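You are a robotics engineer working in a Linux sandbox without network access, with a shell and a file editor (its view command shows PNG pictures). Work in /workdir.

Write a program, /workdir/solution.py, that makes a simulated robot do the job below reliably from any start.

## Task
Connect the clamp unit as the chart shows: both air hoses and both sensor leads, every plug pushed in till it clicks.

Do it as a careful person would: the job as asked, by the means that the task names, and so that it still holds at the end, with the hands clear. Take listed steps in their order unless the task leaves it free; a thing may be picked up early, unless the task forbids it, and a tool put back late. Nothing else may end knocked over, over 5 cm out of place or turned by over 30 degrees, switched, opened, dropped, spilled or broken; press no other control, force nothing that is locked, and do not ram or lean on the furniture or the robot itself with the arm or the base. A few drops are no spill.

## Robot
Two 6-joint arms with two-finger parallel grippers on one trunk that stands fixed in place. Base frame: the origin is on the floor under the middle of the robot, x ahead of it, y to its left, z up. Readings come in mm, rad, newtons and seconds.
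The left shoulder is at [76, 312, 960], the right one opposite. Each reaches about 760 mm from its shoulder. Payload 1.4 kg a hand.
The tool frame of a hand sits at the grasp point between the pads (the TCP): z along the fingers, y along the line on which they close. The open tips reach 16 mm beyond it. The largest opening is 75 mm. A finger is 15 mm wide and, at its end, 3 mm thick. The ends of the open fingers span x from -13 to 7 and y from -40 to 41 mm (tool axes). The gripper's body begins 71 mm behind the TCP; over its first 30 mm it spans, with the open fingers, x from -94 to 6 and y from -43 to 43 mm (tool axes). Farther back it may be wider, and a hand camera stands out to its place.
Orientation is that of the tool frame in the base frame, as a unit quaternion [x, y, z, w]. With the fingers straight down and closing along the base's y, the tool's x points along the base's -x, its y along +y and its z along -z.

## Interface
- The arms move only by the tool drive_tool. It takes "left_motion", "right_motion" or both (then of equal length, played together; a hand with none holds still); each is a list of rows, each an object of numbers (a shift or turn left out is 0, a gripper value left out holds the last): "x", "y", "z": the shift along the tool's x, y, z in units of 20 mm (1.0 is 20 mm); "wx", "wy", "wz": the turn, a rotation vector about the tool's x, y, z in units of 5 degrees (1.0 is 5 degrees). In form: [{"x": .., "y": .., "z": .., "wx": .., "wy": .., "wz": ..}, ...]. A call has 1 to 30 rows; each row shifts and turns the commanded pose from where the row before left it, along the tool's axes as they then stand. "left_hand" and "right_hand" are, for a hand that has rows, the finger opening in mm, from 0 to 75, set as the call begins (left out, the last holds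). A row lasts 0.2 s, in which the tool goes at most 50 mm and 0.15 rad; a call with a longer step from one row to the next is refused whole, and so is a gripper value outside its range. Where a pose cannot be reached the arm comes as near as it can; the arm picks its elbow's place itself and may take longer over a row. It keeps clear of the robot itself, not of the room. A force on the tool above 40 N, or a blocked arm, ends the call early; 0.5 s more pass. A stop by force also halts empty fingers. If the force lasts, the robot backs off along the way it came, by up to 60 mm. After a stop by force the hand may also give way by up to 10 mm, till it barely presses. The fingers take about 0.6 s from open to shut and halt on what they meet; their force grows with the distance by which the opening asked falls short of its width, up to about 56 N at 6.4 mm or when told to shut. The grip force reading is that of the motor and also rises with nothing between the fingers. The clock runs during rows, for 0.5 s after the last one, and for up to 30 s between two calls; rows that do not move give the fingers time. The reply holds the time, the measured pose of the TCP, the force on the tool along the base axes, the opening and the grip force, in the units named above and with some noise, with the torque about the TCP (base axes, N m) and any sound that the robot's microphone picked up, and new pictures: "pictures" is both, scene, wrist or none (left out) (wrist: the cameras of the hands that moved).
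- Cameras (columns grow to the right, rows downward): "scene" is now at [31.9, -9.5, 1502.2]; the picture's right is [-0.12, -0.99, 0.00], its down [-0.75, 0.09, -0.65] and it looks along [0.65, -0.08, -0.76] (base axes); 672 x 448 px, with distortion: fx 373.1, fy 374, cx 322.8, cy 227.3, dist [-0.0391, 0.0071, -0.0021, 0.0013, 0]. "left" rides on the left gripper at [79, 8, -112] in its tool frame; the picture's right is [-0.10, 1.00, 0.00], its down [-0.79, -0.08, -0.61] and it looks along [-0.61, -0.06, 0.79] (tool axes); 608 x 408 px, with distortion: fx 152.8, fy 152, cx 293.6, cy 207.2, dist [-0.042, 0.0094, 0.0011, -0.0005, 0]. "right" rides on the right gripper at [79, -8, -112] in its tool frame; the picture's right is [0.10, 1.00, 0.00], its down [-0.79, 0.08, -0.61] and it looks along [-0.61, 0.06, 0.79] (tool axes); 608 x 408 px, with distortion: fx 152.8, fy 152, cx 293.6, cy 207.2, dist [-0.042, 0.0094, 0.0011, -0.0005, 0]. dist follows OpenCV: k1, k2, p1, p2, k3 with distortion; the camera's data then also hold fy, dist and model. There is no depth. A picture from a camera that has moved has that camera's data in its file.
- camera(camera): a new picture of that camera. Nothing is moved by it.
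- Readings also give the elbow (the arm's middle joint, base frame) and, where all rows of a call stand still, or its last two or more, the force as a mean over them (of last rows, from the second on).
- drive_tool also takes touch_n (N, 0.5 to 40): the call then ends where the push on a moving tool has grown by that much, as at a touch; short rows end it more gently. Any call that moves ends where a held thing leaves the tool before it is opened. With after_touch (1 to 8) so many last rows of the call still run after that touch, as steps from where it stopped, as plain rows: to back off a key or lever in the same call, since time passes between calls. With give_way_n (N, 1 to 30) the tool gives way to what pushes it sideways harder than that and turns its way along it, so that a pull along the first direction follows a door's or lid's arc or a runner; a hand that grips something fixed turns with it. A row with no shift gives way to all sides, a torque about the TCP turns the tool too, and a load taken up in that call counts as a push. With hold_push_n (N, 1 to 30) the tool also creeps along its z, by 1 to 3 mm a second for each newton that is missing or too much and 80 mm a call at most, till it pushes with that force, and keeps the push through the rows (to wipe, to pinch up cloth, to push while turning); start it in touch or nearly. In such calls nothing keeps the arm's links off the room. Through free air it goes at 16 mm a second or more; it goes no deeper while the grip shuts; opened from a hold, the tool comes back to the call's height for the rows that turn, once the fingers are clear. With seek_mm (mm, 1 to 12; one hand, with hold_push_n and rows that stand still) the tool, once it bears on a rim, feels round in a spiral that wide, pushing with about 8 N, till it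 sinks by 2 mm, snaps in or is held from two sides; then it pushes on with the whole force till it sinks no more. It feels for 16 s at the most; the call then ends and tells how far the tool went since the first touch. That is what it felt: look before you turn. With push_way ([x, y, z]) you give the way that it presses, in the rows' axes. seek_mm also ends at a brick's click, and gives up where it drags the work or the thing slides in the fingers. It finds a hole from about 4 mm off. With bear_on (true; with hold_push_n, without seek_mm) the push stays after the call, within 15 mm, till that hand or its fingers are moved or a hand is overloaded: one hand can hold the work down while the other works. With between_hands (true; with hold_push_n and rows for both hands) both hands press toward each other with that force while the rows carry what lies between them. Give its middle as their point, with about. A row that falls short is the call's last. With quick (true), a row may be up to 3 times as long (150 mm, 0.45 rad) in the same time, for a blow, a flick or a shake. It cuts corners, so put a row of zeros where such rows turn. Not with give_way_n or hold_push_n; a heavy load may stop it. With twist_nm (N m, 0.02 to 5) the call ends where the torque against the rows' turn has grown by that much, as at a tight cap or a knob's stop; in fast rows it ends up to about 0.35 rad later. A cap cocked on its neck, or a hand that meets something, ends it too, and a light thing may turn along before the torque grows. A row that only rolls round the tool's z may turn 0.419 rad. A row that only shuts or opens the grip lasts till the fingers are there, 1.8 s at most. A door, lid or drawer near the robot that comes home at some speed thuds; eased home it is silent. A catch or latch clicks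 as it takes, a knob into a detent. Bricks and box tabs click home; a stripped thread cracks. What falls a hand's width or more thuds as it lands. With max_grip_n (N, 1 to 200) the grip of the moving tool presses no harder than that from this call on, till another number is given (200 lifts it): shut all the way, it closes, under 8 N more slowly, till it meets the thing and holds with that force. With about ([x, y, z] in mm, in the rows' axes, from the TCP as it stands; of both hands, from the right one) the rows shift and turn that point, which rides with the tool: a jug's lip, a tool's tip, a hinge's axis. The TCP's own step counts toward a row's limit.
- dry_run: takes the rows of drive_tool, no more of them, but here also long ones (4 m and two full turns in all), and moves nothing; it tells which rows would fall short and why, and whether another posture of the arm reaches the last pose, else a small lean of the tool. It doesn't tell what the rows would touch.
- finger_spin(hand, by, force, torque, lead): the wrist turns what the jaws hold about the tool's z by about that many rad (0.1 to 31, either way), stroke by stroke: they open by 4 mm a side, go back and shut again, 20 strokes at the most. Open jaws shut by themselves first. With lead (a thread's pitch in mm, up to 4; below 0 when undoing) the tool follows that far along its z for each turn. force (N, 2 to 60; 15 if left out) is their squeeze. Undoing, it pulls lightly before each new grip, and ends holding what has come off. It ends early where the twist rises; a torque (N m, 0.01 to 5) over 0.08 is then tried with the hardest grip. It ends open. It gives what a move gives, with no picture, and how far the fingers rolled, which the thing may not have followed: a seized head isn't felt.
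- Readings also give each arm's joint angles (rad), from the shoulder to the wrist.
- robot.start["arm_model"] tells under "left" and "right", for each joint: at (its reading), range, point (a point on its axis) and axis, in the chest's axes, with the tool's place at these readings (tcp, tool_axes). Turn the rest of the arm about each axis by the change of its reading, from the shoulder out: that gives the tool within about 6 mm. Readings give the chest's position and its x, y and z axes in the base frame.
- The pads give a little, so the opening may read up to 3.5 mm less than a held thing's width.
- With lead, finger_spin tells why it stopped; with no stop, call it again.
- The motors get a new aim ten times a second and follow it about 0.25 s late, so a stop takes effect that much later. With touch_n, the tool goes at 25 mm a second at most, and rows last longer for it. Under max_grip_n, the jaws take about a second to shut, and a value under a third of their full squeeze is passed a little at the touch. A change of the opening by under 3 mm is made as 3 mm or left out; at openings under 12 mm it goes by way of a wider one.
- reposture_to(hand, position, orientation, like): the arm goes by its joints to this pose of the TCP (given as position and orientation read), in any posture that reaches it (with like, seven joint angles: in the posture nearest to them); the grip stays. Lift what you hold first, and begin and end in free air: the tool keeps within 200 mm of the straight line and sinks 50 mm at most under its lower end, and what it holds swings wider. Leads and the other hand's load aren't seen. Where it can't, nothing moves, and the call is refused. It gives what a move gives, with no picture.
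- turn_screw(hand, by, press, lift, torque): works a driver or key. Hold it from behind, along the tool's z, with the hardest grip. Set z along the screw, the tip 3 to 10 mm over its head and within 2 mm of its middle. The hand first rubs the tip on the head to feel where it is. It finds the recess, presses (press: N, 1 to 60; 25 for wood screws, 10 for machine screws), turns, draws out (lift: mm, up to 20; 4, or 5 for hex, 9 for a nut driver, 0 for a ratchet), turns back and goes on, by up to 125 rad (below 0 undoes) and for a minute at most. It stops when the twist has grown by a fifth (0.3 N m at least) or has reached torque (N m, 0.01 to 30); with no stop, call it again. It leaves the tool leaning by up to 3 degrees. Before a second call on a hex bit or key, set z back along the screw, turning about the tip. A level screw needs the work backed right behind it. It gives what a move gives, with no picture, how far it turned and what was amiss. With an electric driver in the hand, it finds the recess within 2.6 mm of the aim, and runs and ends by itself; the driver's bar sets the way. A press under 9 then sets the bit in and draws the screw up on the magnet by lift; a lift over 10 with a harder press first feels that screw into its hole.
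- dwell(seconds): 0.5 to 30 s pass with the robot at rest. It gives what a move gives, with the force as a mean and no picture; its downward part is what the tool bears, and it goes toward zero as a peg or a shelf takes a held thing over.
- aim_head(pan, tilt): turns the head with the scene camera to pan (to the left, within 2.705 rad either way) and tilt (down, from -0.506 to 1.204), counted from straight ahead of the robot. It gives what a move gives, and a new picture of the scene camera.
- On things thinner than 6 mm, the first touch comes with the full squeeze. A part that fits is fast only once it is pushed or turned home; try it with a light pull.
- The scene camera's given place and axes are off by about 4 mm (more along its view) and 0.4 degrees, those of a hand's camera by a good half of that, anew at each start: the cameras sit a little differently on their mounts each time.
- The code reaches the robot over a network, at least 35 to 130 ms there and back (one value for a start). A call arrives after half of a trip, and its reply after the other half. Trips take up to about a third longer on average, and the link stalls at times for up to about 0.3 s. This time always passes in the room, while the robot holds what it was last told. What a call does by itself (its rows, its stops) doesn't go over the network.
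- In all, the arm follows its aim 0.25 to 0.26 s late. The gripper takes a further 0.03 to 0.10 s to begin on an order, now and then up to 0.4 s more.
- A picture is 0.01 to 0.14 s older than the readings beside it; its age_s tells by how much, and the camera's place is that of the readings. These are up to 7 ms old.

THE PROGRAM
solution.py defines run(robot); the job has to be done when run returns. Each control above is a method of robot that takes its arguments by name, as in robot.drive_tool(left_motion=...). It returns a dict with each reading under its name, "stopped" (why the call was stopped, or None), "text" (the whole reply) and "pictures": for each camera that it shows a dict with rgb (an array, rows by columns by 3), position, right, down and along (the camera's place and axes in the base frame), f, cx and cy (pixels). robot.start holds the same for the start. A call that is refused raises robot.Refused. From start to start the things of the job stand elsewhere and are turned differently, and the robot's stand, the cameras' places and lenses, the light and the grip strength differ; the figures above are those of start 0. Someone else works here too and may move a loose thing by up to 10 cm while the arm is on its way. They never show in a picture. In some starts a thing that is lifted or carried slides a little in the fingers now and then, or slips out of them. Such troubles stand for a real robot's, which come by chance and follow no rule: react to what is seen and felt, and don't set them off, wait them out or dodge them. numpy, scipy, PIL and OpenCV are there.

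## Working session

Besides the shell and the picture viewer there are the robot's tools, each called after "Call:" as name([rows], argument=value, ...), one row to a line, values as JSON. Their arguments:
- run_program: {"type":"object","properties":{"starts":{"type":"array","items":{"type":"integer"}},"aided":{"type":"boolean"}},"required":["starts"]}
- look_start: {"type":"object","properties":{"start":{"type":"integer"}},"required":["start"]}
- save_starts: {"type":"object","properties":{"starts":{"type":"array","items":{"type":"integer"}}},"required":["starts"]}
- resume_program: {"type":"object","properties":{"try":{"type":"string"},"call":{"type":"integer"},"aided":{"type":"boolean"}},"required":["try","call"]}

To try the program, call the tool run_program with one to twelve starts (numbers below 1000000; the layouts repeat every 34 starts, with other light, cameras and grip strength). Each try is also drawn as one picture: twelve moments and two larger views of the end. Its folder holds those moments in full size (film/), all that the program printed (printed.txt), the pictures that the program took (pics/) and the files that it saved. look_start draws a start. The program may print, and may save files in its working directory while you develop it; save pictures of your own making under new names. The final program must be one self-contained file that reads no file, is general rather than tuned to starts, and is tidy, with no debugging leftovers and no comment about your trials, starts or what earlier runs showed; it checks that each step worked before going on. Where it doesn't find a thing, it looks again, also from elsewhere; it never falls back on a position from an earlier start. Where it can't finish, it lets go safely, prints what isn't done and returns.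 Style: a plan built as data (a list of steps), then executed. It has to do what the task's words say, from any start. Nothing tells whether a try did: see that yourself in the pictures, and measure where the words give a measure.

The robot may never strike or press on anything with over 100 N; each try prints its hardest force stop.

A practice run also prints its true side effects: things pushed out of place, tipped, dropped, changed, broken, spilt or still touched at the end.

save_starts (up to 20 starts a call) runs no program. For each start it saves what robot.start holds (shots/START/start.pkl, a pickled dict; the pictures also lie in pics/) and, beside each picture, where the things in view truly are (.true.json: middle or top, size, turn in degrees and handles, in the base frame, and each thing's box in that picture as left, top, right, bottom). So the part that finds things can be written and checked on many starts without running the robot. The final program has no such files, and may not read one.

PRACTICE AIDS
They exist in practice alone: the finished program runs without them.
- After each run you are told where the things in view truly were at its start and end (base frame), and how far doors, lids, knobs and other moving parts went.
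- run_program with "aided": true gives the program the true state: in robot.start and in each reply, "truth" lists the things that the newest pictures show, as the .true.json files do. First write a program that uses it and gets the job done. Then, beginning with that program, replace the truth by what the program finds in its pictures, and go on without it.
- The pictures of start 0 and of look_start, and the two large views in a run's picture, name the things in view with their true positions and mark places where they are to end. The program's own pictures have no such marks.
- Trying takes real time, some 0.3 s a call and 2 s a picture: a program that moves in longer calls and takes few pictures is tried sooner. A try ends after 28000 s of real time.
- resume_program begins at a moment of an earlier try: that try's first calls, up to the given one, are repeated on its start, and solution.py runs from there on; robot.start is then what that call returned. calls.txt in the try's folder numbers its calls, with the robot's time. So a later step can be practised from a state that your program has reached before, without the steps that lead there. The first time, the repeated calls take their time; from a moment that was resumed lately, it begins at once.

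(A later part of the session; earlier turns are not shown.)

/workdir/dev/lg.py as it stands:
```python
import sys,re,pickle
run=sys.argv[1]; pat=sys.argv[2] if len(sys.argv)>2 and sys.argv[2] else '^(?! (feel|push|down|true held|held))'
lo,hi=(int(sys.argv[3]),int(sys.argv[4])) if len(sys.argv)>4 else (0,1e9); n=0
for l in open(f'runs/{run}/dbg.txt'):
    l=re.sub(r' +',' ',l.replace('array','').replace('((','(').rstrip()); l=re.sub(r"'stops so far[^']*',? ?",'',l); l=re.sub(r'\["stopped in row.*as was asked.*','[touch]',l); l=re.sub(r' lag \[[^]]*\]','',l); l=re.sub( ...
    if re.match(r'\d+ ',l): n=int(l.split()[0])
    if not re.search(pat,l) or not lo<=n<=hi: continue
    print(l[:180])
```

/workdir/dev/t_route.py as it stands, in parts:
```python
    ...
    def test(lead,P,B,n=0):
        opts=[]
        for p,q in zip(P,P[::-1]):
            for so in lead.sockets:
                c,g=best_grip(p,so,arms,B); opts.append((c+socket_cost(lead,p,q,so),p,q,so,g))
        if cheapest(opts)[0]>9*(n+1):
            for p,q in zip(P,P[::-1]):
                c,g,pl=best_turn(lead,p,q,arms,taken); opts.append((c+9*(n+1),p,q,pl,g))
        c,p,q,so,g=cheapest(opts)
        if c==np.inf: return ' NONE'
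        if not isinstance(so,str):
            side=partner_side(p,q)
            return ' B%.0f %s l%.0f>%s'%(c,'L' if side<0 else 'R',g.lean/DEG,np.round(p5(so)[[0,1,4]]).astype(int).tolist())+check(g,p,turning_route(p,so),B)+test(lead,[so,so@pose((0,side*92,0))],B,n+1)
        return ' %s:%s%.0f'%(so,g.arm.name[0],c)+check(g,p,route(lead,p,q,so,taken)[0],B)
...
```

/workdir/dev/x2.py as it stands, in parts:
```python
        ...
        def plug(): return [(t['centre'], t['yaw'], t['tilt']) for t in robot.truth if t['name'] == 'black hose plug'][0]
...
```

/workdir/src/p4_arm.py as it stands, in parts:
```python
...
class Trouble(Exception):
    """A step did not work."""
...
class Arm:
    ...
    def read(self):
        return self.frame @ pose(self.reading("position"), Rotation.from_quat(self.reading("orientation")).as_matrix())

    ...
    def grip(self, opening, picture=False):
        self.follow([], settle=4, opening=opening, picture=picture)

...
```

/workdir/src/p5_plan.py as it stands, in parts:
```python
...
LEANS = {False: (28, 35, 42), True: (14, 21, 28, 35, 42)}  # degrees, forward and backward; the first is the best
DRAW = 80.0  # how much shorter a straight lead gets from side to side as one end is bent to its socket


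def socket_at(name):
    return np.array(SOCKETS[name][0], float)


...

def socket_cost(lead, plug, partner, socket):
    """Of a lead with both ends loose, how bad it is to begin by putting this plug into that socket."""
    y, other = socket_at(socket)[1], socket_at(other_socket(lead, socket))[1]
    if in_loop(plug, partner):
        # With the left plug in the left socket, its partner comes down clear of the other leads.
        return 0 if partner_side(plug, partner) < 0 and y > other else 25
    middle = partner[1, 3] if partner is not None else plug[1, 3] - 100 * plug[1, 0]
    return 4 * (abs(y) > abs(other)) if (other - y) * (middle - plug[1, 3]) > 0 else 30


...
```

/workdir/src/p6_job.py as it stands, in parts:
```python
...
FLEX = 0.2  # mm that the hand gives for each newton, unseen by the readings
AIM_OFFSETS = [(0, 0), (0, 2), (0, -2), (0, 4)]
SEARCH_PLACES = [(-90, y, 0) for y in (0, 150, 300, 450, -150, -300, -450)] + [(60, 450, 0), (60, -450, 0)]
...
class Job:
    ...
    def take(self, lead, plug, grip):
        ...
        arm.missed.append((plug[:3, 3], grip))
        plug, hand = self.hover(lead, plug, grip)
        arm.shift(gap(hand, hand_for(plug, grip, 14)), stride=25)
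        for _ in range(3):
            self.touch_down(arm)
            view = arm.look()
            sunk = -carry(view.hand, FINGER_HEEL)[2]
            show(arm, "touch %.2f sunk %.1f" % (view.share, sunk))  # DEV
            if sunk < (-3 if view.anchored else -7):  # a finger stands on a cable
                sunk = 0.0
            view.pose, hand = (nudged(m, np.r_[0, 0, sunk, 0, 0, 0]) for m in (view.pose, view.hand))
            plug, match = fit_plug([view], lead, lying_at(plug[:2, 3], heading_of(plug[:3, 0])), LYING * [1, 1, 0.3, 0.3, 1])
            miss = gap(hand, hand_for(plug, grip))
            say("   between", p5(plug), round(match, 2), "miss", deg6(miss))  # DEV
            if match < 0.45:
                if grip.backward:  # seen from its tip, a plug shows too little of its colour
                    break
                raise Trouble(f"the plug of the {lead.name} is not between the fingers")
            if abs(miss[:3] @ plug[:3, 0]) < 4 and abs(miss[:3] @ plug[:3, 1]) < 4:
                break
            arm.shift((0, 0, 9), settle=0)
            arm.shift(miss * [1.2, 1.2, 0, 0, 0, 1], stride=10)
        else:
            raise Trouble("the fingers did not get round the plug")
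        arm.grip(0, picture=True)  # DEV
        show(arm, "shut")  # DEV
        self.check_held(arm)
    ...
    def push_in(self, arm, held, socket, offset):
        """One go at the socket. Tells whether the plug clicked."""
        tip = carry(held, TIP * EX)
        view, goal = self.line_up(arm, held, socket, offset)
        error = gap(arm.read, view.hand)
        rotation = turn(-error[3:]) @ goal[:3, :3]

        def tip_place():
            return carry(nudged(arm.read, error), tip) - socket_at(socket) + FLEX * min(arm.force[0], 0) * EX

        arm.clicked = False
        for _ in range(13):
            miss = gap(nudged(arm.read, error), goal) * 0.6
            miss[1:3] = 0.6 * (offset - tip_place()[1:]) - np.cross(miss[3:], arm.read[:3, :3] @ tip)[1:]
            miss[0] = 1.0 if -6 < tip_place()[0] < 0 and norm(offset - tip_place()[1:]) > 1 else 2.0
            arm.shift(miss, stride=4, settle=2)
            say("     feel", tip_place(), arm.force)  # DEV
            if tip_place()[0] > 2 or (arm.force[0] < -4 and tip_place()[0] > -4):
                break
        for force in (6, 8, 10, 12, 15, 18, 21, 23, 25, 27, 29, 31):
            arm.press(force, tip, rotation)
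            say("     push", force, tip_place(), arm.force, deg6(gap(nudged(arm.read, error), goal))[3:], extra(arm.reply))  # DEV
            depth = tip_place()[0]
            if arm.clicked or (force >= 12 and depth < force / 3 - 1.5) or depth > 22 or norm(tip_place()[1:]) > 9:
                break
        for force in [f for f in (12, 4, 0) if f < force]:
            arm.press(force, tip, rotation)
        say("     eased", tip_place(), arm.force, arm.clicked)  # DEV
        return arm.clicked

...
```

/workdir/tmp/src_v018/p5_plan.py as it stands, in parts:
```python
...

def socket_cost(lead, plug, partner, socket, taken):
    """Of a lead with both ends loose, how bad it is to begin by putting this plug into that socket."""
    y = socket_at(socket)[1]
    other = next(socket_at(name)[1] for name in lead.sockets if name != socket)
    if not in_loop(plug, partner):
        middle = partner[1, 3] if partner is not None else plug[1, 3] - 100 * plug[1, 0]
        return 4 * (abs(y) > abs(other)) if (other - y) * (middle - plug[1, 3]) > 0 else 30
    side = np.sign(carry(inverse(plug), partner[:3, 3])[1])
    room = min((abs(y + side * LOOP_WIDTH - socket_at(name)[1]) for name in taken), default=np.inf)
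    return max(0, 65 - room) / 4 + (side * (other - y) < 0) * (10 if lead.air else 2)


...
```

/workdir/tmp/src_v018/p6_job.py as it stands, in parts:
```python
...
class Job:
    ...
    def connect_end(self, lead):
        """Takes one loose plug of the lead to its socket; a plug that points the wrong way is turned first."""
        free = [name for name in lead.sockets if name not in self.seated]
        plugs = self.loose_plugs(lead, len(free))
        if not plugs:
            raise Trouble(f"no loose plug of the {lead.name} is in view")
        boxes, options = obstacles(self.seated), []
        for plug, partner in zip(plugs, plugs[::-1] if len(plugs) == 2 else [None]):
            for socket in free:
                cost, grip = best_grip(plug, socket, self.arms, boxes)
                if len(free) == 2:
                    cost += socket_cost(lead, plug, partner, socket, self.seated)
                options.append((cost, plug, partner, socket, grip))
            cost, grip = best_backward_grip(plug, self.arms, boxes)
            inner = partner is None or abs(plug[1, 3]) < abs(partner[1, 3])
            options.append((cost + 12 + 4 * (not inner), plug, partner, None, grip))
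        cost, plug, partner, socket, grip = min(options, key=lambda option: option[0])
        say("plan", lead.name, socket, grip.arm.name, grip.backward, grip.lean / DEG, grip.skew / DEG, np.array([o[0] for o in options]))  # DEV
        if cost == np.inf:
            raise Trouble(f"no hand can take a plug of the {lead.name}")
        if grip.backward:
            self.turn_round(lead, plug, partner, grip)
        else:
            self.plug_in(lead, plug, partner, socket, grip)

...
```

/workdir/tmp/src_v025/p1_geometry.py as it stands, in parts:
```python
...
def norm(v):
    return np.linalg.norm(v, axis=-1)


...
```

```bash
cd /workdir && python3 - <<'EOF'
def sub(path, a, b, n=1):
    s = open(path).read()
    assert s.count(a) >= 1, (path, a)
    open(path, 'w').write(s.replace(a, b) if n == 0 else s.replace(a, b, n))

sub('src/p6_job.py', """            if sunk < (-3 if view.anchored else -7):  # a finger stands on a cable
                sunk = 0.0
""", """            if sunk < -9:
                raise Trouble("something keeps the fingers off the bench")
            if view.anchored and sunk < -4.5:  # a finger stands on a cable
                sunk = 0.0
""")
sub('src/p6_job.py', """            if match < 0.45:
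                if grip.backward:  # seen from its tip, a plug shows too little of its colour
                    break
                raise Trouble(f"the plug of the {lead.name} is not between the fingers")
""", """            if match < (0.45 if grip.backward else 0.05):  # seen from its tip, or before its own colour
                break
            if match < 0.45 or norm(miss[:2]) > 18:
                raise Trouble(f"the plug of the {lead.name} is not between the fingers")
""")
sub('src/p6_job.py', "AIM_OFFSETS = [(0, 0), (0, 2), (0, -2), (0, 4)]", "AIM_OFFSETS = [(0, 1), (0, 3), (0, -1), (0, 4.5)]")
sub('src/p6_job.py', """        for force in (6, 8, 10, 12, 15, 18, 21, 23, 25, 27, 29, 31):
""", """        depths = []
        for force in (6, 8, 10, 12, 15, 18, 21, 23, 25, 27, 29, 31):
""")
sub('src/p6_job.py', """            depth = tip_place()[0]
            if arm.clicked or (force >= 12 and depth < force / 3 - 1.5) or depth > 22 or norm(tip_place()[1:]) > 9:
                break
""", """            depths.append(tip_place()[0])
            on_rim = force >= 12 and depths[-1] < min(force / 3 - 1.5, depths[0] + 3.5)
            if arm.clicked or on_rim or depths[-1] > 22 or norm(tip_place()[1:] - offset) > 9:
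                break
""")
sub('src/p6_job.py', "socket_cost(lead, plug, partner, socket)", "socket_cost(lead, plug, partner, socket, self.seated)")
sub('src/p5_plan.py', "def socket_cost(lead, plug, partner, socket):", "def socket_cost(lead, plug, partner, socket, taken):")
sub('src/p5_plan.py', """    return 4 * (abs(y) > abs(other)) if (other - y) * (middle - plug[1, 3]) > 0 else 30
""", """    if (other - y) * (middle - plug[1, 3]) <= 0:
        return 30
    left_at = y + np.sign(other - y) * SPAN
    return 4 * (abs(y) > abs(other)) + 10 * any(abs(socket_at(name)[1] - left_at) < 50 for name in taken)
""")
sub('src/p5_plan.py', """one end is bent to its socket
""", """one end is bent to its socket
SPAN = 285.0  # how far to the side of that socket its other plug then lies
""")
sub('dev/t_route.py', "socket_cost(lead,p,q,so)", "socket_cost(lead,p,q,so,taken)")
EOF
./mk.sh; python3 -c "import solution"
```

```text
(no output)
```

Call:
run_program(starts=[159,158,170,171,172,173,174,175,176,177,178,179], aided=true)

```text
start 159: the program ran to its end; ended at 584 s after 323 calls; force stops 0; side effects: none; picture: runs/027_start159/film.png
truly, at the start (base frame, mm): blue air hose middle [525.0, 321.0, 744.0]; blue hose plug middle [427.0, 354.0, 747.0], turned -87.0 degrees; blue hose plug middle [431.0, 278.0, 747.0], turned -87.0 degrees; black air hose middle [367.0, 143.0, 744.0]; black hose plug middle [319.0, 326.0, 747.0], turned 15.0 degrees; black hose plug middle [415.0, -41.0, 747.0], turned 15.0 degrees; yellow sensor lead middle [399.0, -391.0, 744.0]; yellow sensor plug middle [421.0, -203.0, 747.0], turned -7.0 degrees; yellow sensor plug middle [377.0, -579.0, 747.0], turned -7.0 degrees; green sensor lead middle [551.0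, -572.0, 744.0]; green sensor plug middle [459.0, -525.0, 747.0], turned -96.0 degrees; green sensor plug middle [451.0, -600.0, 747.0], turned -96.0 degrees; connection chart middle [690.0, -251.0, 903.0], turned -90.0 degrees
truly, at the end (base frame, mm): blue air hose middle [354.0, 51.0, 780.0]; blue hose plug middle [449.0, 5.0, 790.0], turned 90.0 degrees; blue hose plug middle [450.0, 95.0, 790.0], turned 90.0 degrees; black air hose middle [360.0, 37.0, 781.0]; black hose plug middle [449.0, 144.0, 790.0], turned -87.0 degrees; black hose plug middle [449.0, -70.0, 790.0], turned 90.0 degrees; yellow sensor lead middle [363.0, -249.0, 776.0]; yellow sensor plug middle [449.0, -140.0, 790.0], turned -91.0 degrees; yellow sensor plug middle [449.0, -360.0, 790.0], turned -92.0 degrees; green sensor lead middle [362.0, -320.0, 779.0]; green sensor plug middle [449.0, -405.0, 790.0], turned 90.0 degrees; green sensor plug middle [449.0, -235.0, 790.0], turned 90.0 degrees
All eight plugs clicked and are in their sockets.

start 158: the program ran to its end; ended at 556 s after 309 calls; force stops 0; side effects: none; picture: runs/027_start158/film.png
truly, at the start (base frame, mm): blue air hose middle [536.0, 321.0, 744.0]; blue hose plug middle [448.0, 375.0, 747.0], turned -100.0 degrees; blue hose plug middle [434.0, 301.0, 747.0], turned -100.0 degrees; black air hose middle [326.0, 111.0, 744.0]; black hose plug middle [330.0, 300.0, 747.0], turned -1.0 degrees; black hose plug middle [322.0, -79.0, 747.0], turned -1.0 degrees; yellow sensor lead middle [370.0, -228.0, 744.0]; yellow sensor plug middle [418.0, -44.0, 747.0], turned -15.0 degrees; yellow sensor plug middle [322.0, -411.0, 747.0], turned -15.0 degrees; green sensor lead middle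 [525.0, -467.0, 744.0]; green sensor plug middle [424.0, -495.0, 747.0], turned -54.0 degrees; green sensor plug middle [469.0, -556.0, 747.0], turned -54.0 degrees; connection chart middle [707.0, -142.0, 903.0], turned -84.0 degrees
truly, at the end (base frame, mm): blue air hose middle [354.0, 101.0, 781.0]; blue hose plug middle [449.0, 55.0, 790.0], turned 90.0 degrees; blue hose plug middle [450.0, 145.0, 790.0], turned 90.0 degrees; black air hose middle [359.0, 88.0, 782.0]; black hose plug middle [449.0, 194.0, 790.0], turned -89.0 degrees; black hose plug middle [448.0, -19.0, 790.0], turned 88.0 degrees; yellow sensor lead middle [363.0, -199.0, 778.0]; yellow sensor plug middle [449.0, -90.0, 790.0], turned -92.0 degrees; yellow sensor plug middle [449.0, -310.0, 790.0], turned -90.0 degrees; green sensor lead middle [362.0, -269.0, 778.0]; green sensor plug middle [449.0, -355.0, 790.0], turned 89.0 degrees; green sensor plug middle [449.0, -185.0, 790.0], turned 90.0 degrees
All eight plugs clicked and are in their sockets.

start 170: the program ran to its end; ended at 586 s after 323 calls; force stops 0; side effects: none; picture: runs/027_start170/film.png
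truly, at the start (base frame, mm): blue air hose middle [661.0, 522.0, 744.0]; blue hose plug middle [558.0, 510.0, 747.0], turned -62.0 degrees; blue hose plug middle [594.0, 443.0, 747.0], turned -62.0 degrees; black air hose middle [417.0, 140.0, 744.0]; black hose plug middle [457.0, 325.0, 747.0], turned -12.0 degrees; black hose plug middle [376.0, -45.0, 747.0], turned -12.0 degrees; yellow sensor lead middle [405.0, -240.0, 744.0]; yellow sensor plug middle [421.0, -51.0, 747.0], turned -5.0 degrees; yellow sensor plug middle [388.0, -429.0, 747.0], turned -5.0 degrees; green sensor lead middle [591.0, -352.0, 744.0]; green sensor plug middle [487.0, -370.0, 747.0], turned -58.0 degrees; green sensor plug middle [528.0, -434.0, 747.0], turned -58.0 degrees
truly, at the end (base frame, mm): blue air hose middle [404.0, 202.0, 781.0]; blue hose plug middle [499.0, 155.0, 790.0], turned 90.0 degrees; blue hose plug middle [499.0, 245.0, 790.0], turned 89.0 degrees; black air hose middle [410.0, 188.0, 782.0]; black hose plug middle [499.0, 295.0, 790.0], turned -89.0 degrees; black hose plug middle [499.0, 80.0, 790.0], turned 90.0 degrees; yellow sensor lead middle [413.0, -99.0, 778.0]; yellow sensor plug middle [499.0, 10.0, 790.0], turned -89.0 degrees; yellow sensor plug middle [499.0, -210.0, 790.0], turned -91.0 degrees; green sensor lead middle [412.0, -169.0, 779.0]; green sensor plug middle [499.0, -255.0, 790.0], turned 90.0 degrees; green sensor plug middle [499.0, -85.0, 790.0], turned 90.0 degrees
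All eight plugs clicked and are in their sockets.

start 171: the program ran to its end; ended at 586 s after 316 calls; force stops 0; side effects: none; picture: runs/027_start171/film.png
truly, at the start (base frame, mm): blue air hose middle [582.0, 369.0, 744.0]; blue hose plug middle [484.0, 402.0, 747.0], turned -87.0 degrees; blue hose plug middle [488.0, 326.0, 747.0], turned -87.0 degrees; black air hose middle [325.0, 124.0, 744.0]; black hose plug middle [328.0, 313.0, 747.0], turned -1.0 degrees; black hose plug middle [321.0, -66.0, 747.0], turned -1.0 degrees; yellow sensor lead middle [387.0, -251.0, 744.0]; yellow sensor plug middle [415.0, -63.0, 747.0], turned -8.0 degrees; yellow sensor plug middle [360.0, -438.0, 747.0], turned -8.0 degrees; green sensor lead middle [671.0, -474.0, 744.0]; green sensor plug middle [569.0, -454.0, 747.0], turned -79.0 degrees; green sensor plug middle [583.0, -529.0, 747.0], turned -79.0 degrees
truly, at the end (base frame, mm): blue air hose middle [354.0, 101.0, 780.0]; blue hose plug middle [449.0, 55.0, 790.0], turned 90.0 degrees; blue hose plug middle [449.0, 145.0, 790.0], turned 89.0 degrees; black air hose middle [360.0, 87.0, 781.0]; black hose plug middle [449.0, 194.0, 790.0], turned -88.0 degrees; black hose plug middle [449.0, -20.0, 790.0], turned 90.0 degrees; yellow sensor lead middle [363.0, -199.0, 778.0]; yellow sensor plug middle [449.0, -90.0, 790.0], turned -89.0 degrees; yellow sensor plug middle [449.0, -310.0, 790.0], turned -90.0 degrees; green sensor lead middle [361.0, -269.0, 779.0]; green sensor plug middle [449.0, -355.0, 790.0], turned 89.0 degrees; green sensor plug middle [449.0, -185.0, 790.0], turned 90.0 degrees
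In the step connect: the plug of the blue hose is not between the fingers
All eight plugs clicked and are in their sockets.

start 172: the program ran to its end; ended at 553 s after 304 calls; force stops 0; side effects: none; picture: runs/027_start172/film.png
truly, at the start (base frame, mm): blue air hose middle [650.0, 332.0, 744.0]; blue hose plug middle [565.0, 392.0, 747.0], turned -104.0 degrees; blue hose plug middle [547.0, 318.0, 747.0], turned -104.0 degrees; black air hose middle [351.0, 76.0, 744.0]; black hose plug middle [329.0, 265.0, 747.0], turned 6.0 degrees; black hose plug middle [372.0, -112.0, 747.0], turned 6.0 degrees; yellow sensor lead middle [353.0, -180.0, 744.0]; yellow sensor plug middle [325.0, 7.0, 747.0], turned 9.0 degrees; yellow sensor plug middle [382.0, -368.0, 747.0], turned 9.0 degrees; green sensor lead middle [601.0, -540.0, 744.0]; green sensor plug middle [512.0, -486.0, 747.0], turned -100.0 degrees; green sensor plug middle [499.0, -561.0, 747.0], turned -100.0 degrees
truly, at the end (base frame, mm): blue air hose middle [354.0, 101.0, 781.0]; blue hose plug middle [449.0, 55.0, 790.0], turned 90.0 degrees; blue hose plug middle [449.0, 145.0, 790.0], turned 90.0 degrees; black air hose middle [360.0, 87.0, 781.0]; black hose plug middle [449.0, 194.0, 790.0], turned -88.0 degrees; black hose plug middle [449.0, -20.0, 790.0], turned 90.0 degrees; yellow sensor lead middle [363.0, -199.0, 778.0]; yellow sensor plug middle [449.0, -90.0, 790.0], turned -90.0 degrees; yellow sensor plug middle [449.0, -310.0, 790.0], turned -90.0 degrees; green sensor lead middle [361.0, -270.0, 779.0]; green sensor plug middle [449.0, -355.0, 790.0], turned 90.0 degrees; green sensor plug middle [449.0, -185.0, 790.0], turned 91.0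 degrees
All eight plugs clicked and are in their sockets.

start 173: the program ran to its end; ended at 569 s after 310 calls; force stops 0; side effects: none; picture: runs/027_start173/film.png
truly, at the start (base frame, mm): blue air hose middle [552.0, 432.0, 744.0]; blue hose plug middle [474.0, 500.0, 747.0], turned -110.0 degrees; blue hose plug middle [448.0, 428.0, 747.0], turned -110.0 degrees; black air hose middle [388.0, 219.0, 744.0]; black hose plug middle [356.0, 406.0, 747.0], turned 10.0 degrees; black hose plug middle [420.0, 33.0, 747.0], turned 10.0 degrees; yellow sensor lead middle [391.0, -236.0, 744.0]; yellow sensor plug middle [391.0, -46.0, 747.0], turned 0.0 degrees; yellow sensor plug middle [391.0, -425.0, 747.0], turned 0.0 degrees; green sensor lead middle [561.0, -427.0, 744.0]; green sensor plug middle [469.0, -379.0, 747.0], turned -96.0 degrees; green sensor plug middle [461.0, -455.0, 747.0], turned -96.0 degrees
truly, at the end (base frame, mm): blue air hose middle [354.0, 201.0, 780.0]; blue hose plug middle [449.0, 155.0, 790.0], turned 90.0 degrees; blue hose plug middle [450.0, 245.0, 790.0], turned 90.0 degrees; black air hose middle [360.0, 187.0, 781.0]; black hose plug middle [449.0, 294.0, 790.0], turned -88.0 degrees; black hose plug middle [449.0, 80.0, 790.0], turned 89.0 degrees; yellow sensor lead middle [363.0, -99.0, 776.0]; yellow sensor plug middle [449.0, 10.0, 790.0], turned -89.0 degrees; yellow sensor plug middle [449.0, -210.0, 790.0], turned -90.0 degrees; green sensor lead middle [361.0, -170.0, 779.0]; green sensor plug middle [449.0, -255.0, 790.0], turned 90.0 degrees; green sensor plug middle [449.0, -85.0, 790.0], turned 90.0 degrees
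All eight plugs clicked and are in their sockets.

start 174: the program ran to its end; ended at 553 s after 305 calls; force stops 0; side effects: none; picture: runs/027_start174/film.png
truly, at the start (base frame, mm): blue air hose middle [579.0, 444.0, 744.0]; blue hose plug middle [477.0, 428.0, 747.0], turned -60.0 degrees; blue hose plug middle [515.0, 362.0, 747.0], turned -60.0 degrees; black air hose middle [405.0, 194.0, 744.0]; black hose plug middle [401.0, 384.0, 747.0], turned 1.0 degrees; black hose plug middle [409.0, 5.0, 747.0], turned 1.0 degrees; yellow sensor lead middle [369.0, -300.0, 744.0]; yellow sensor plug middle [381.0, -111.0, 747.0], turned -4.0 degrees; yellow sensor plug middle [357.0, -489.0, 747.0], turned -4.0 degrees; green sensor lead middle [651.0, -448.0, 744.0]; green sensor plug middle [548.0, -430.0, 747.0], turned -79.0 degrees; green sensor plug middle [563.0, -504.0, 747.0], turned -79.0 degrees
truly, at the end (base frame, mm): blue air hose middle [354.0, 151.0, 781.0]; blue hose plug middle [449.0, 105.0, 790.0], turned 90.0 degrees; blue hose plug middle [450.0, 195.0, 790.0], turned 90.0 degrees; black air hose middle [360.0, 137.0, 782.0]; black hose plug middle [449.0, 244.0, 790.0], turned -88.0 degrees; black hose plug middle [449.0, 30.0, 790.0], turned 90.0 degrees; yellow sensor lead middle [362.0, -149.0, 778.0]; yellow sensor plug middle [449.0, -40.0, 790.0], turned -90.0 degrees; yellow sensor plug middle [449.0, -260.0, 790.0], turned -90.0 degrees; green sensor lead middle [361.0, -220.0, 780.0]; green sensor plug middle [449.0, -305.0, 790.0], turned 90.0 degrees; green sensor plug middle [449.0, -135.0, 790.0], turned 90.0 degrees
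In the step connect: the left arm: out of reach
All eight plugs clicked and are in their sockets.

start 175: the program ran to its end; ended at 559 s after 299 calls; force stops 0; side effects: none; picture: runs/027_start175/film.png
truly, at the start (base frame, mm): blue air hose middle [553.0, 425.0, 744.0]; blue hose plug middle [452.0, 401.0, 747.0], turned -55.0 degrees; blue hose plug middle [495.0, 339.0, 747.0], turned -55.0 degrees; black air hose middle [344.0, 190.0, 744.0]; black hose plug middle [362.0, 379.0, 747.0], turned -5.0 degrees; black hose plug middle [327.0, 2.0, 747.0], turned -5.0 degrees; yellow sensor lead middle [318.0, -306.0, 744.0]; yellow sensor plug middle [322.0, -116.0, 747.0], turned -1.0 degrees; yellow sensor plug middle [314.0, -495.0, 747.0], turned -1.0 degrees; green sensor lead middle [631.0, -476.0, 744.0]; green sensor plug middle [530.0, -448.0, 747.0], turned -84.0 degrees; green sensor plug middle [538.0, -524.0, 747.0], turned -84.0 degrees
truly, at the end (base frame, mm): blue air hose middle [354.0, 101.0, 781.0]; blue hose plug middle [449.0, 55.0, 790.0], turned 90.0 degrees; blue hose plug middle [450.0, 145.0, 790.0], turned 90.0 degrees; black air hose middle [360.0, 87.0, 782.0]; black hose plug middle [449.0, 194.0, 790.0], turned -89.0 degrees; black hose plug middle [449.0, -20.0, 790.0], turned 90.0 degrees; yellow sensor lead middle [363.0, -200.0, 778.0]; yellow sensor plug middle [449.0, -90.0, 790.0], turned -89.0 degrees; yellow sensor plug middle [449.0, -310.0, 790.0], turned 90.0 degrees; green sensor lead middle [361.0, -270.0, 780.0]; green sensor plug middle [449.0, -355.0, 790.0], turned 90.0 degrees; green sensor plug middle [449.0, -185.0, 790.0], turned 91.0 degrees
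All eight plugs clicked and are in their sockets.

start 176: the program ran to its end; ended at 797 s after 425 calls; force stops 0; side effects: cu yellow a on the floor; cu yellow b on the floor; picture: runs/027_start176/film.png
truly, at the start (base frame, mm): blue air hose middle [624.0, 335.0, 744.0]; blue hose plug middle [521.0, 350.0, 747.0], turned -77.0 degrees; blue hose plug middle [538.0, 276.0, 747.0], turned -77.0 degrees; black air hose middle [464.0, 138.0, 744.0]; black hose plug middle [456.0, 327.0, 747.0], turned 3.0 degrees; black hose plug middle [473.0, -52.0, 747.0], turned 3.0 degrees; yellow sensor lead middle [406.0, -369.0, 744.0]; yellow sensor plug middle [407.0, -180.0, 747.0], turned 0.0 degrees; yellow sensor plug middle [406.0, -559.0, 747.0], turned 0.0 degrees; green sensor lead middle [629.0, -519.0, 744.0]; green sensor plug middle [527.0, -502.0, 747.0], turned -78.0 degrees; green sensor plug middle [542.0, -576.0, 747.0], turned -78.0 degrees
truly, at the end (base frame, mm): blue air hose middle [404.0, 52.0, 780.0]; blue hose plug middle [499.0, 5.0, 790.0], turned 89.0 degrees; blue hose plug middle [499.0, 95.0, 790.0], turned 89.0 degrees; black air hose middle [410.0, 36.0, 784.0]; black hose plug middle [499.0, 144.0, 790.0], turned -89.0 degrees; black hose plug middle [499.0, -70.0, 790.0], turned -91.0 degrees; yellow sensor lead middle [252.0, -574.0, 5.0]; yellow sensor plug middle [350.0, -736.0, 7.0], turned -147.0 degrees; yellow sensor plug middle [178.0, -401.0, 7.0], turned 22.0 degrees; green sensor lead middle [411.0, -320.0, 779.0]; green sensor plug middle [499.0, -405.0, 790.0], turned 89.0 degrees; green sensor plug middle [499.0, -235.0, 790.0], turned 90.0 degrees
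In the step connect: the left arm: stopped in row 8 (left hand): the arm was blocked; the commanded pose is now the measured one
In the step connect: something keeps the fingers off the bench
In the step connect: the plug is not in the fingers
In the step connect: no loose plug of the yellow lead is in view
In the step connect: no loose plug of the yellow lead is in view
Not done: yellow lead to SWITCH, yellow lead to X2

start 177: the program ran to its end; ended at 588 s after 321 calls; force stops 0; side effects: none; picture: runs/027_start177/film.png
truly, at the start (base frame, mm): blue air hose middle [565.0, 444.0, 744.0]; blue hose plug middle [464.0, 468.0, 747.0], turned -82.0 degrees; blue hose plug middle [475.0, 392.0, 747.0], turned -82.0 degrees; black air hose middle [332.0, 275.0, 744.0]; black hose plug middle [335.0, 465.0, 747.0], turned -1.0 degrees; black hose plug middle [330.0, 86.0, 747.0], turned -1.0 degrees; yellow sensor lead middle [352.0, -205.0, 744.0]; yellow sensor plug middle [381.0, -18.0, 747.0], turned -9.0 degrees; yellow sensor plug middle [322.0, -393.0, 747.0], turned -9.0 degrees; green sensor lead middle [551.0, -463.0, 744.0]; green sensor plug middle [498.0, -373.0, 747.0], turned -128.0 degrees; green sensor plug middle [451.0, -433.0, 747.0], turned -128.0 degrees
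truly, at the end (base frame, mm): blue air hose middle [354.0, 201.0, 780.0]; blue hose plug middle [449.0, 155.0, 790.0], turned 89.0 degrees; blue hose plug middle [450.0, 245.0, 790.0], turned 90.0 degrees; black air hose middle [360.0, 187.0, 781.0]; black hose plug middle [449.0, 294.0, 790.0], turned -88.0 degrees; black hose plug middle [449.0, 80.0, 790.0], turned 90.0 degrees; yellow sensor lead middle [363.0, -99.0, 777.0]; yellow sensor plug middle [449.0, 10.0, 790.0], turned -89.0 degrees; yellow sensor plug middle [449.0, -210.0, 790.0], turned -90.0 degrees; green sensor lead middle [361.0, -170.0, 780.0]; green sensor plug middle [449.0, -255.0, 790.0], turned 90.0 degrees; green sensor plug middle [449.0, -85.0, 790.0], turned 90.0 degrees
In the step connect: the plug of the blue hose is not between the fingers
All eight plugs clicked and are in their sockets.

start 178: the program ran to its end; ended at 563 s after 302 calls; force stops 0; side effects: none; picture: runs/027_start178/film.png
truly, at the start (base frame, mm): blue air hose middle [557.0, 314.0, 744.0]; blue hose plug middle [458.0, 345.0, 747.0], turned -86.0 degrees; blue hose plug middle [464.0, 269.0, 747.0], turned -86.0 degrees; black air hose middle [355.0, 147.0, 744.0]; black hose plug middle [337.0, 336.0, 747.0], turned 6.0 degrees; black hose plug middle [374.0, -42.0, 747.0], turned 6.0 degrees; yellow sensor lead middle [328.0, -374.0, 744.0]; yellow sensor plug middle [328.0, -184.0, 747.0], turned 0.0 degrees; yellow sensor plug middle [328.0, -563.0, 747.0], turned 0.0 degrees; green sensor lead middle [572.0, -552.0, 744.0]; green sensor plug middle [469.0, -547.0, 747.0], turned -71.0 degrees; green sensor plug middle [493.0, -619.0, 747.0], turned -72.0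 degrees; connection chart middle [695.0, -164.0, 903.0], turned -87.0 degrees
truly, at the end (base frame, mm): blue air hose middle [354.0, 52.0, 781.0]; blue hose plug middle [449.0, 5.0, 790.0], turned 89.0 degrees; blue hose plug middle [449.0, 95.0, 790.0], turned 90.0 degrees; black air hose middle [360.0, 37.0, 782.0]; black hose plug middle [449.0, 145.0, 790.0], turned -89.0 degrees; black hose plug middle [449.0, -70.0, 790.0], turned 90.0 degrees; yellow sensor lead middle [363.0, -249.0, 776.0]; yellow sensor plug middle [449.0, -140.0, 790.0], turned -88.0 degrees; yellow sensor plug middle [449.0, -360.0, 790.0], turned -90.0 degrees; green sensor lead middle [361.0, -320.0, 780.0]; green sensor plug middle [449.0, -405.0, 790.0], turned 90.0 degrees; green sensor plug middle [449.0, -235.0, 790.0], turned 90.0 degrees
All eight plugs clicked and are in their sockets.

start 179: the program ran to its end; ended at 570 s after 311 calls; force stops 0; side effects: none; picture: runs/027_start179/film.png
truly, at the start (base frame, mm): blue air hose middle [560.0, 379.0, 744.0]; blue hose plug middle [458.0, 390.0, 747.0], turned -75.0 degrees; blue hose plug middle [477.0, 317.0, 747.0], turned -75.0 degrees; black air hose middle [382.0, 185.0, 744.0]; black hose plug middle [394.0, 374.0, 747.0], turned -4.0 degrees; black hose plug middle [370.0, -4.0, 747.0], turned -4.0 degrees; yellow sensor lead middle [372.0, -300.0, 744.0]; yellow sensor plug middle [380.0, -110.0, 747.0], turned -2.0 degrees; yellow sensor plug middle [364.0, -489.0, 747.0], turned -2.0 degrees; green sensor lead middle [614.0, -470.0, 744.0]; green sensor plug middle [511.0, -463.0, 747.0], turned -72.0 degrees; green sensor plug middle [533.0, -535.0, 747.0], turned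 -72.0 degrees
truly, at the end (base frame, mm): blue air hose middle [354.0, 101.0, 781.0]; blue hose plug middle [450.0, 55.0, 790.0], turned 90.0 degrees; blue hose plug middle [449.0, 145.0, 790.0], turned 90.0 degrees; black air hose middle [360.0, 87.0, 782.0]; black hose plug middle [449.0, 194.0, 790.0], turned -89.0 degrees; black hose plug middle [449.0, -20.0, 790.0], turned 90.0 degrees; yellow sensor lead middle [363.0, -199.0, 776.0]; yellow sensor plug middle [449.0, -90.0, 790.0], turned -90.0 degrees; yellow sensor plug middle [449.0, -310.0, 790.0], turned -90.0 degrees; green sensor lead middle [361.0, -270.0, 780.0]; green sensor plug middle [449.0, -355.0, 790.0], turned 90.0 degrees; green sensor plug middle [449.0, -185.0, 790.0], turned 90.0 degrees
All eight plugs clicked and are in their sockets.
```

```bash
cd /workdir && n=$(grep TROUBLE runs/027_start176/dbg.txt | sed -n 4p | cut -d' ' -f2); python3 dev/lg.py 027_start176 '^plan|TROUBLE|truth|touch|between|shut|held|eased|down|hover|push|front|turn' 10 $((n-20)) | cut -c1-170 | head -90
```

```text
plan black hose 2 left F [-56.9 450.2 7.2 -0.9 92.4] 28.0 0.0 [31.13 4. 4.31 34.06]
14 hover 0.00 at [-59.9 441.84 83.94] F [-0.5, -0.7, 1.7] w 34.9 0.0
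 down -12.6 [2.3 -1.61 2.9]
 down -0.3 [0.3 -0.7 4.6]
18 touch 0.00 sunk -0.7 at [-59.46 439.1 17.39] F [0.3, -0.7, 4.6] w 34.9 0.1 [touch]
 between [-59.7 442. 7.2 -0.2 90.8] 0.95 miss [-0.1 -4.6 0. -0.9 -0. -0.4]
 down -7.7 [-2.7 0.41 0.]
 down -0.4 [-0.6 -0.1 3.]
23 touch 0.00 sunk -0.9 at [-58.06 435.67 17.59] F [-0.6, -0.1, 3.0] w 34.9 0.1 [touch]
 between [-59.7 442.5 7.1 -0.1 90.7] 0.95 miss [-1.6 -0.6 -0. -1.3 0.3 -0.6]
24 shut at [-58.76 435.89 17.81] F [1.8, -1.1, 1.0] w 12.8 50.9
 held [-1.7 0. 11.85] [-0.87 -0. 0.49]
28 front 0.68 tip [-11.12 -2.78 5.52] at [-49.6 273.43 63.74] F [-1.8, 1.3, 0.9] w 12.8 51.1
 true held [2. 2. -2.] -89.0 90
29 front 0.68 tip [-9.12 -1.92 2.83] at [-47.56 274.12 61.43] F [-1.4, 0.5, -0.3] w 12.8 51.1
 true held [2. 2. -2.] -90.0 90
 push 6 [-6.11 0.94 -0.86] [-6.28 -0.63 5.87] [-0.1 -0.5 0.2]
 push 8 [-5.84 0.58 -0.45] [-9.9 1.34 4.43] [0. 0.1 0.1]
 push 10 [-1.67 0.89 1.34] [-8.71 1.77 -0.71] [-0.2 1. -0.1]
 push 12 [0.37 1.76 1.59] [-13.23 0.32 -1.22] [-0.1 1.2 -0.3]
 push 15 [0.33 1.97 1.9] [-14.89 0.26 -2.04] [-0.1 0.5 -0.]
 push 18 [0.27 2.04 1.09] [-18.68 1.89 4.28] [-0.3 -0.1 -0.1]
 push 21 [0.62 3.24 0.61] [-26.27 0.98 9.55] [-0.7 -0.4 0.2]
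 push 23 [2.1 3.37 1.41] [-16.48 -3.07 5.93] [-0.6 -0.2 0.1]
TROUBLE 51 the left arm: stopped in row 8 (left hand): the arm was blocked; the commanded pose is now the measured one
 down -18.3 [-3.6 1.01 0.6]
 down -0.3 [-1.6 1. 1.8]
 truth [([-57., 330., 7.]), -27.0, 90), ([-99., -33., 7.]), 16.0, 90)]
plan black hose OPEN right F [-95.7 -29.6 7.2 -0.5 -75.5] 28.0 0.0 [0. 30.88 31.13 4.]
60 hover 0.67 at [-97.87 -22.87 82.05] F [-0.4, 0.5, 1.4] w 34.9 0.1
 down -5.2 [-0.2 0.5 3.2]
63 touch 0.59 sunk -10.3 at [-93.81 -20.13 27.14] F [-0.2, 0.5, 3.2] w 34.9 0.2 [touch]
TROUBLE 63 something keeps the fingers off the bench
 truth [([-57., 330., 7.]), -27.0, 90), ([-99., -33., 7.]), 15.0, 90)]
plan black hose OPEN left F [-95.1 -29.3 7.2 -0.5 -76.7] 35.0 0.0 [31.13 4. 1.13 30.88]
66 hover 0.64 at [-104.36 -18.23 84.42] F [0.2, 0.0, 2.0] w 34.6 0.1
 down -3.9 [-0.9 0. -0.8]
 down -4.8 [3. -1.21 1.7]
 down -0.4 [-2.89 2.31 0.4]
71 touch 0.60 sunk -2.0 at [-99.27 -25.25 18.41] F [-2.9, 2.3, 0.4] w 34.6 0.3 [touch]
 between [-94.9 -24.8 7.3 0.3 -74.2] 0.92 miss [1.9 9.4 0.2 0.9 0.1 1.9]
 down -5.8 [-1.9 1.71 -0.1]
 down 0.2 [-0.99 1.8 0.1]
76 touch 0.64 sunk -2.2 at [-97.07 -13.46 18.35] F [-1.0, 1.8, 0.1] w 34.6 0.1 [touch]
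 between [-93.9 -24.6 7.2 0. -74.2] 0.91 miss [0.9 -2.3 0.1 1. 0.2 0.3]
77 shut at [-95.66 -14.47 19.46] F [0.2, 1.6, 2.4] w 22.1 51.4
TROUBLE 77 the plug is not in the fingers
 truth [([-156., 327., 7.]), 11.0, 90), ([-105., -49., 7.]), -174.0, 90)]
plan black hose OPEN right F [-100.1 -45.9 7.3 -1.1 -83.5] 35.0 9.0 [30.88 8.5 2.38 32.95]
81 hover 0.73 at [-100.66 -35.65 82.72] F [0.2, -0.1, 1.2] w 34.9 0.0
 down -9.3 [-1.8 -1.09 1.1]
 down -0.4 [-0.4 1.6 2.9]
85 touch 0.68 sunk -1.1 at [-102.21 -39.26 17.39] F [-0.4, 1.6, 2.9] w 34.9 0.2 [touch]
 between [-100.8 -41.2 7.5 -0.7 -86.1] 0.92 miss [-0.8 6.7 0.3 0.3 0.1 -2.4]
 down -9.9 [-0.9 -0.4 0.2]
 down 0.1 [0. 0. 0.8]
90 touch 0.59 sunk -1.2 at [-100.92 -33.25 17.49] F [0.0, 0.0, 0.8] w 34.9 0.1 [touch]
 between [-100.4 -43.5 7.2 -0.1 -83.3] 0.93 miss [-1.9 -1.8 0.1 1.6 0.4 2.7]
91 shut at [-103.22 -34.05 17.3] F [2.0, 2.0, 1.4] w 12.8 50.8
 held [-2.35 -0. 12.86] [-0.8 -0. 0.6]
95 front 0.77 tip [-12.3 1.94 2.83] at [-52.95 60.88 61.13] F [-1.4, 0.3, -1.3] w 12.8 50.9
 true held [-2. 1. -0.] -91.0 91
 push 6 [0.36 -0.45 1.02] [-3.18 0.54 -0.07] [0.1 0.2 -0.]
 push 8 [1.52 -1.07 1.18] [-7.53 -0.56 -1.36] [-0.1 0.4 0.2]
 push 10 [4.51 -1. 1.47] [-8.23 -0.74 -1.87] [-0.5 0.6 0.3]
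 push 12 [4.96 -1.69 1.68] [-12.81 -0.73 -1.81] [-0.3 0.4 0.1]
 push 15 [5.11 -1.86 1.5] [-14.45 -1.08 0.54] [-0.2 0.3 0.]
 push 18 [6.13 -2.38 1.63] [-19.59 -1.23 3.31] [0.3 -0.1 -0.1]
 push 21 [10.71 -2.69 2.25] [-16.83 0.53 3.75] [0.1 0.7 0.2] ['heard: snap',]
 eased [10.79 -0.43 2.02] [0.27 0.54 -7.3] True
 truth [([-162., 339., 7.]), -12.0, 90), ([-19., 62., 50.]), -90.0, 90)]
plan black hose 2 left F [-157.7 330.3 7.2 -0.8 77.7] 28.0 0.0 [0.06]
122 hover 0.72 at [-158.99 320.63 81.97] F [-0.1, 0.1, 0.6] w 34.9 0.1
 down -8.8 [-0.8 0.9 0.1]
 down 0.1 [-2.1 -0.09 0.5]
126 touch 0.58 sunk -4.8 at [-162.64 327.2 21.03] F [-2.1, -0.1, 0.5] w 34.9 0.0 [touch]
 between [-159.1 336.1 7.4 -0.7 79.] 0.96 miss [1.9 1.7 -4.5 -0.7 0.3 0.6]
127 shut at [-163.26 327.52 20.94] F [1.0, -1.5, 1.2] w 13.1 50.8
 held [-0.58 -0. 16.37] [-0.88 0. 0.47]
131 front 0.66 tip [-11.03 -1.07 1.67] at [-50.54 274.43 65.12] F [-2.6, 0.5, 1.3] w 13.1 51.1
 true held [-9. 1. 4.] -90.0 91
 push 6 [4.52 0.55 2.47] [-4.75 0.43 -0.75] [0.1 0.3 -0.1]
 push 8 [3.97 1.47 2.47] [-7.32 -0.15 1.7] [-0. 0.2 -0.2]
 push 10 [4.58 0.87 3.19] [-9.15 0.25 1.78] [-0. 0.1 -0.2]
 push 12 [4.12 1.62 2.91] [-17.33 0.64 5.36] [-0.3 -0.1 -0.1]
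 push 15 [5.22 1.87 3.09] [-10.96 -1.89 5.] [-0.2 0. -0.]
 push 18 [4.81 0.44 0.73] [-21.23 1.78 6.32] [0.1 -0.2 0.2]
 push 21 [5.43 0.55 0.81] [-20.79 1.75 4.09] [-0. -0.1 0.4]
 eased [4.68 0.68 4.61] [0.56 -0.91 -0.57] False
152 front 0.64 tip [-8.63 -1.95 7.67] at [-48.03 274.06 70.66] F [-1.8, 0.5, -0.2] w 13.1 51.3
```

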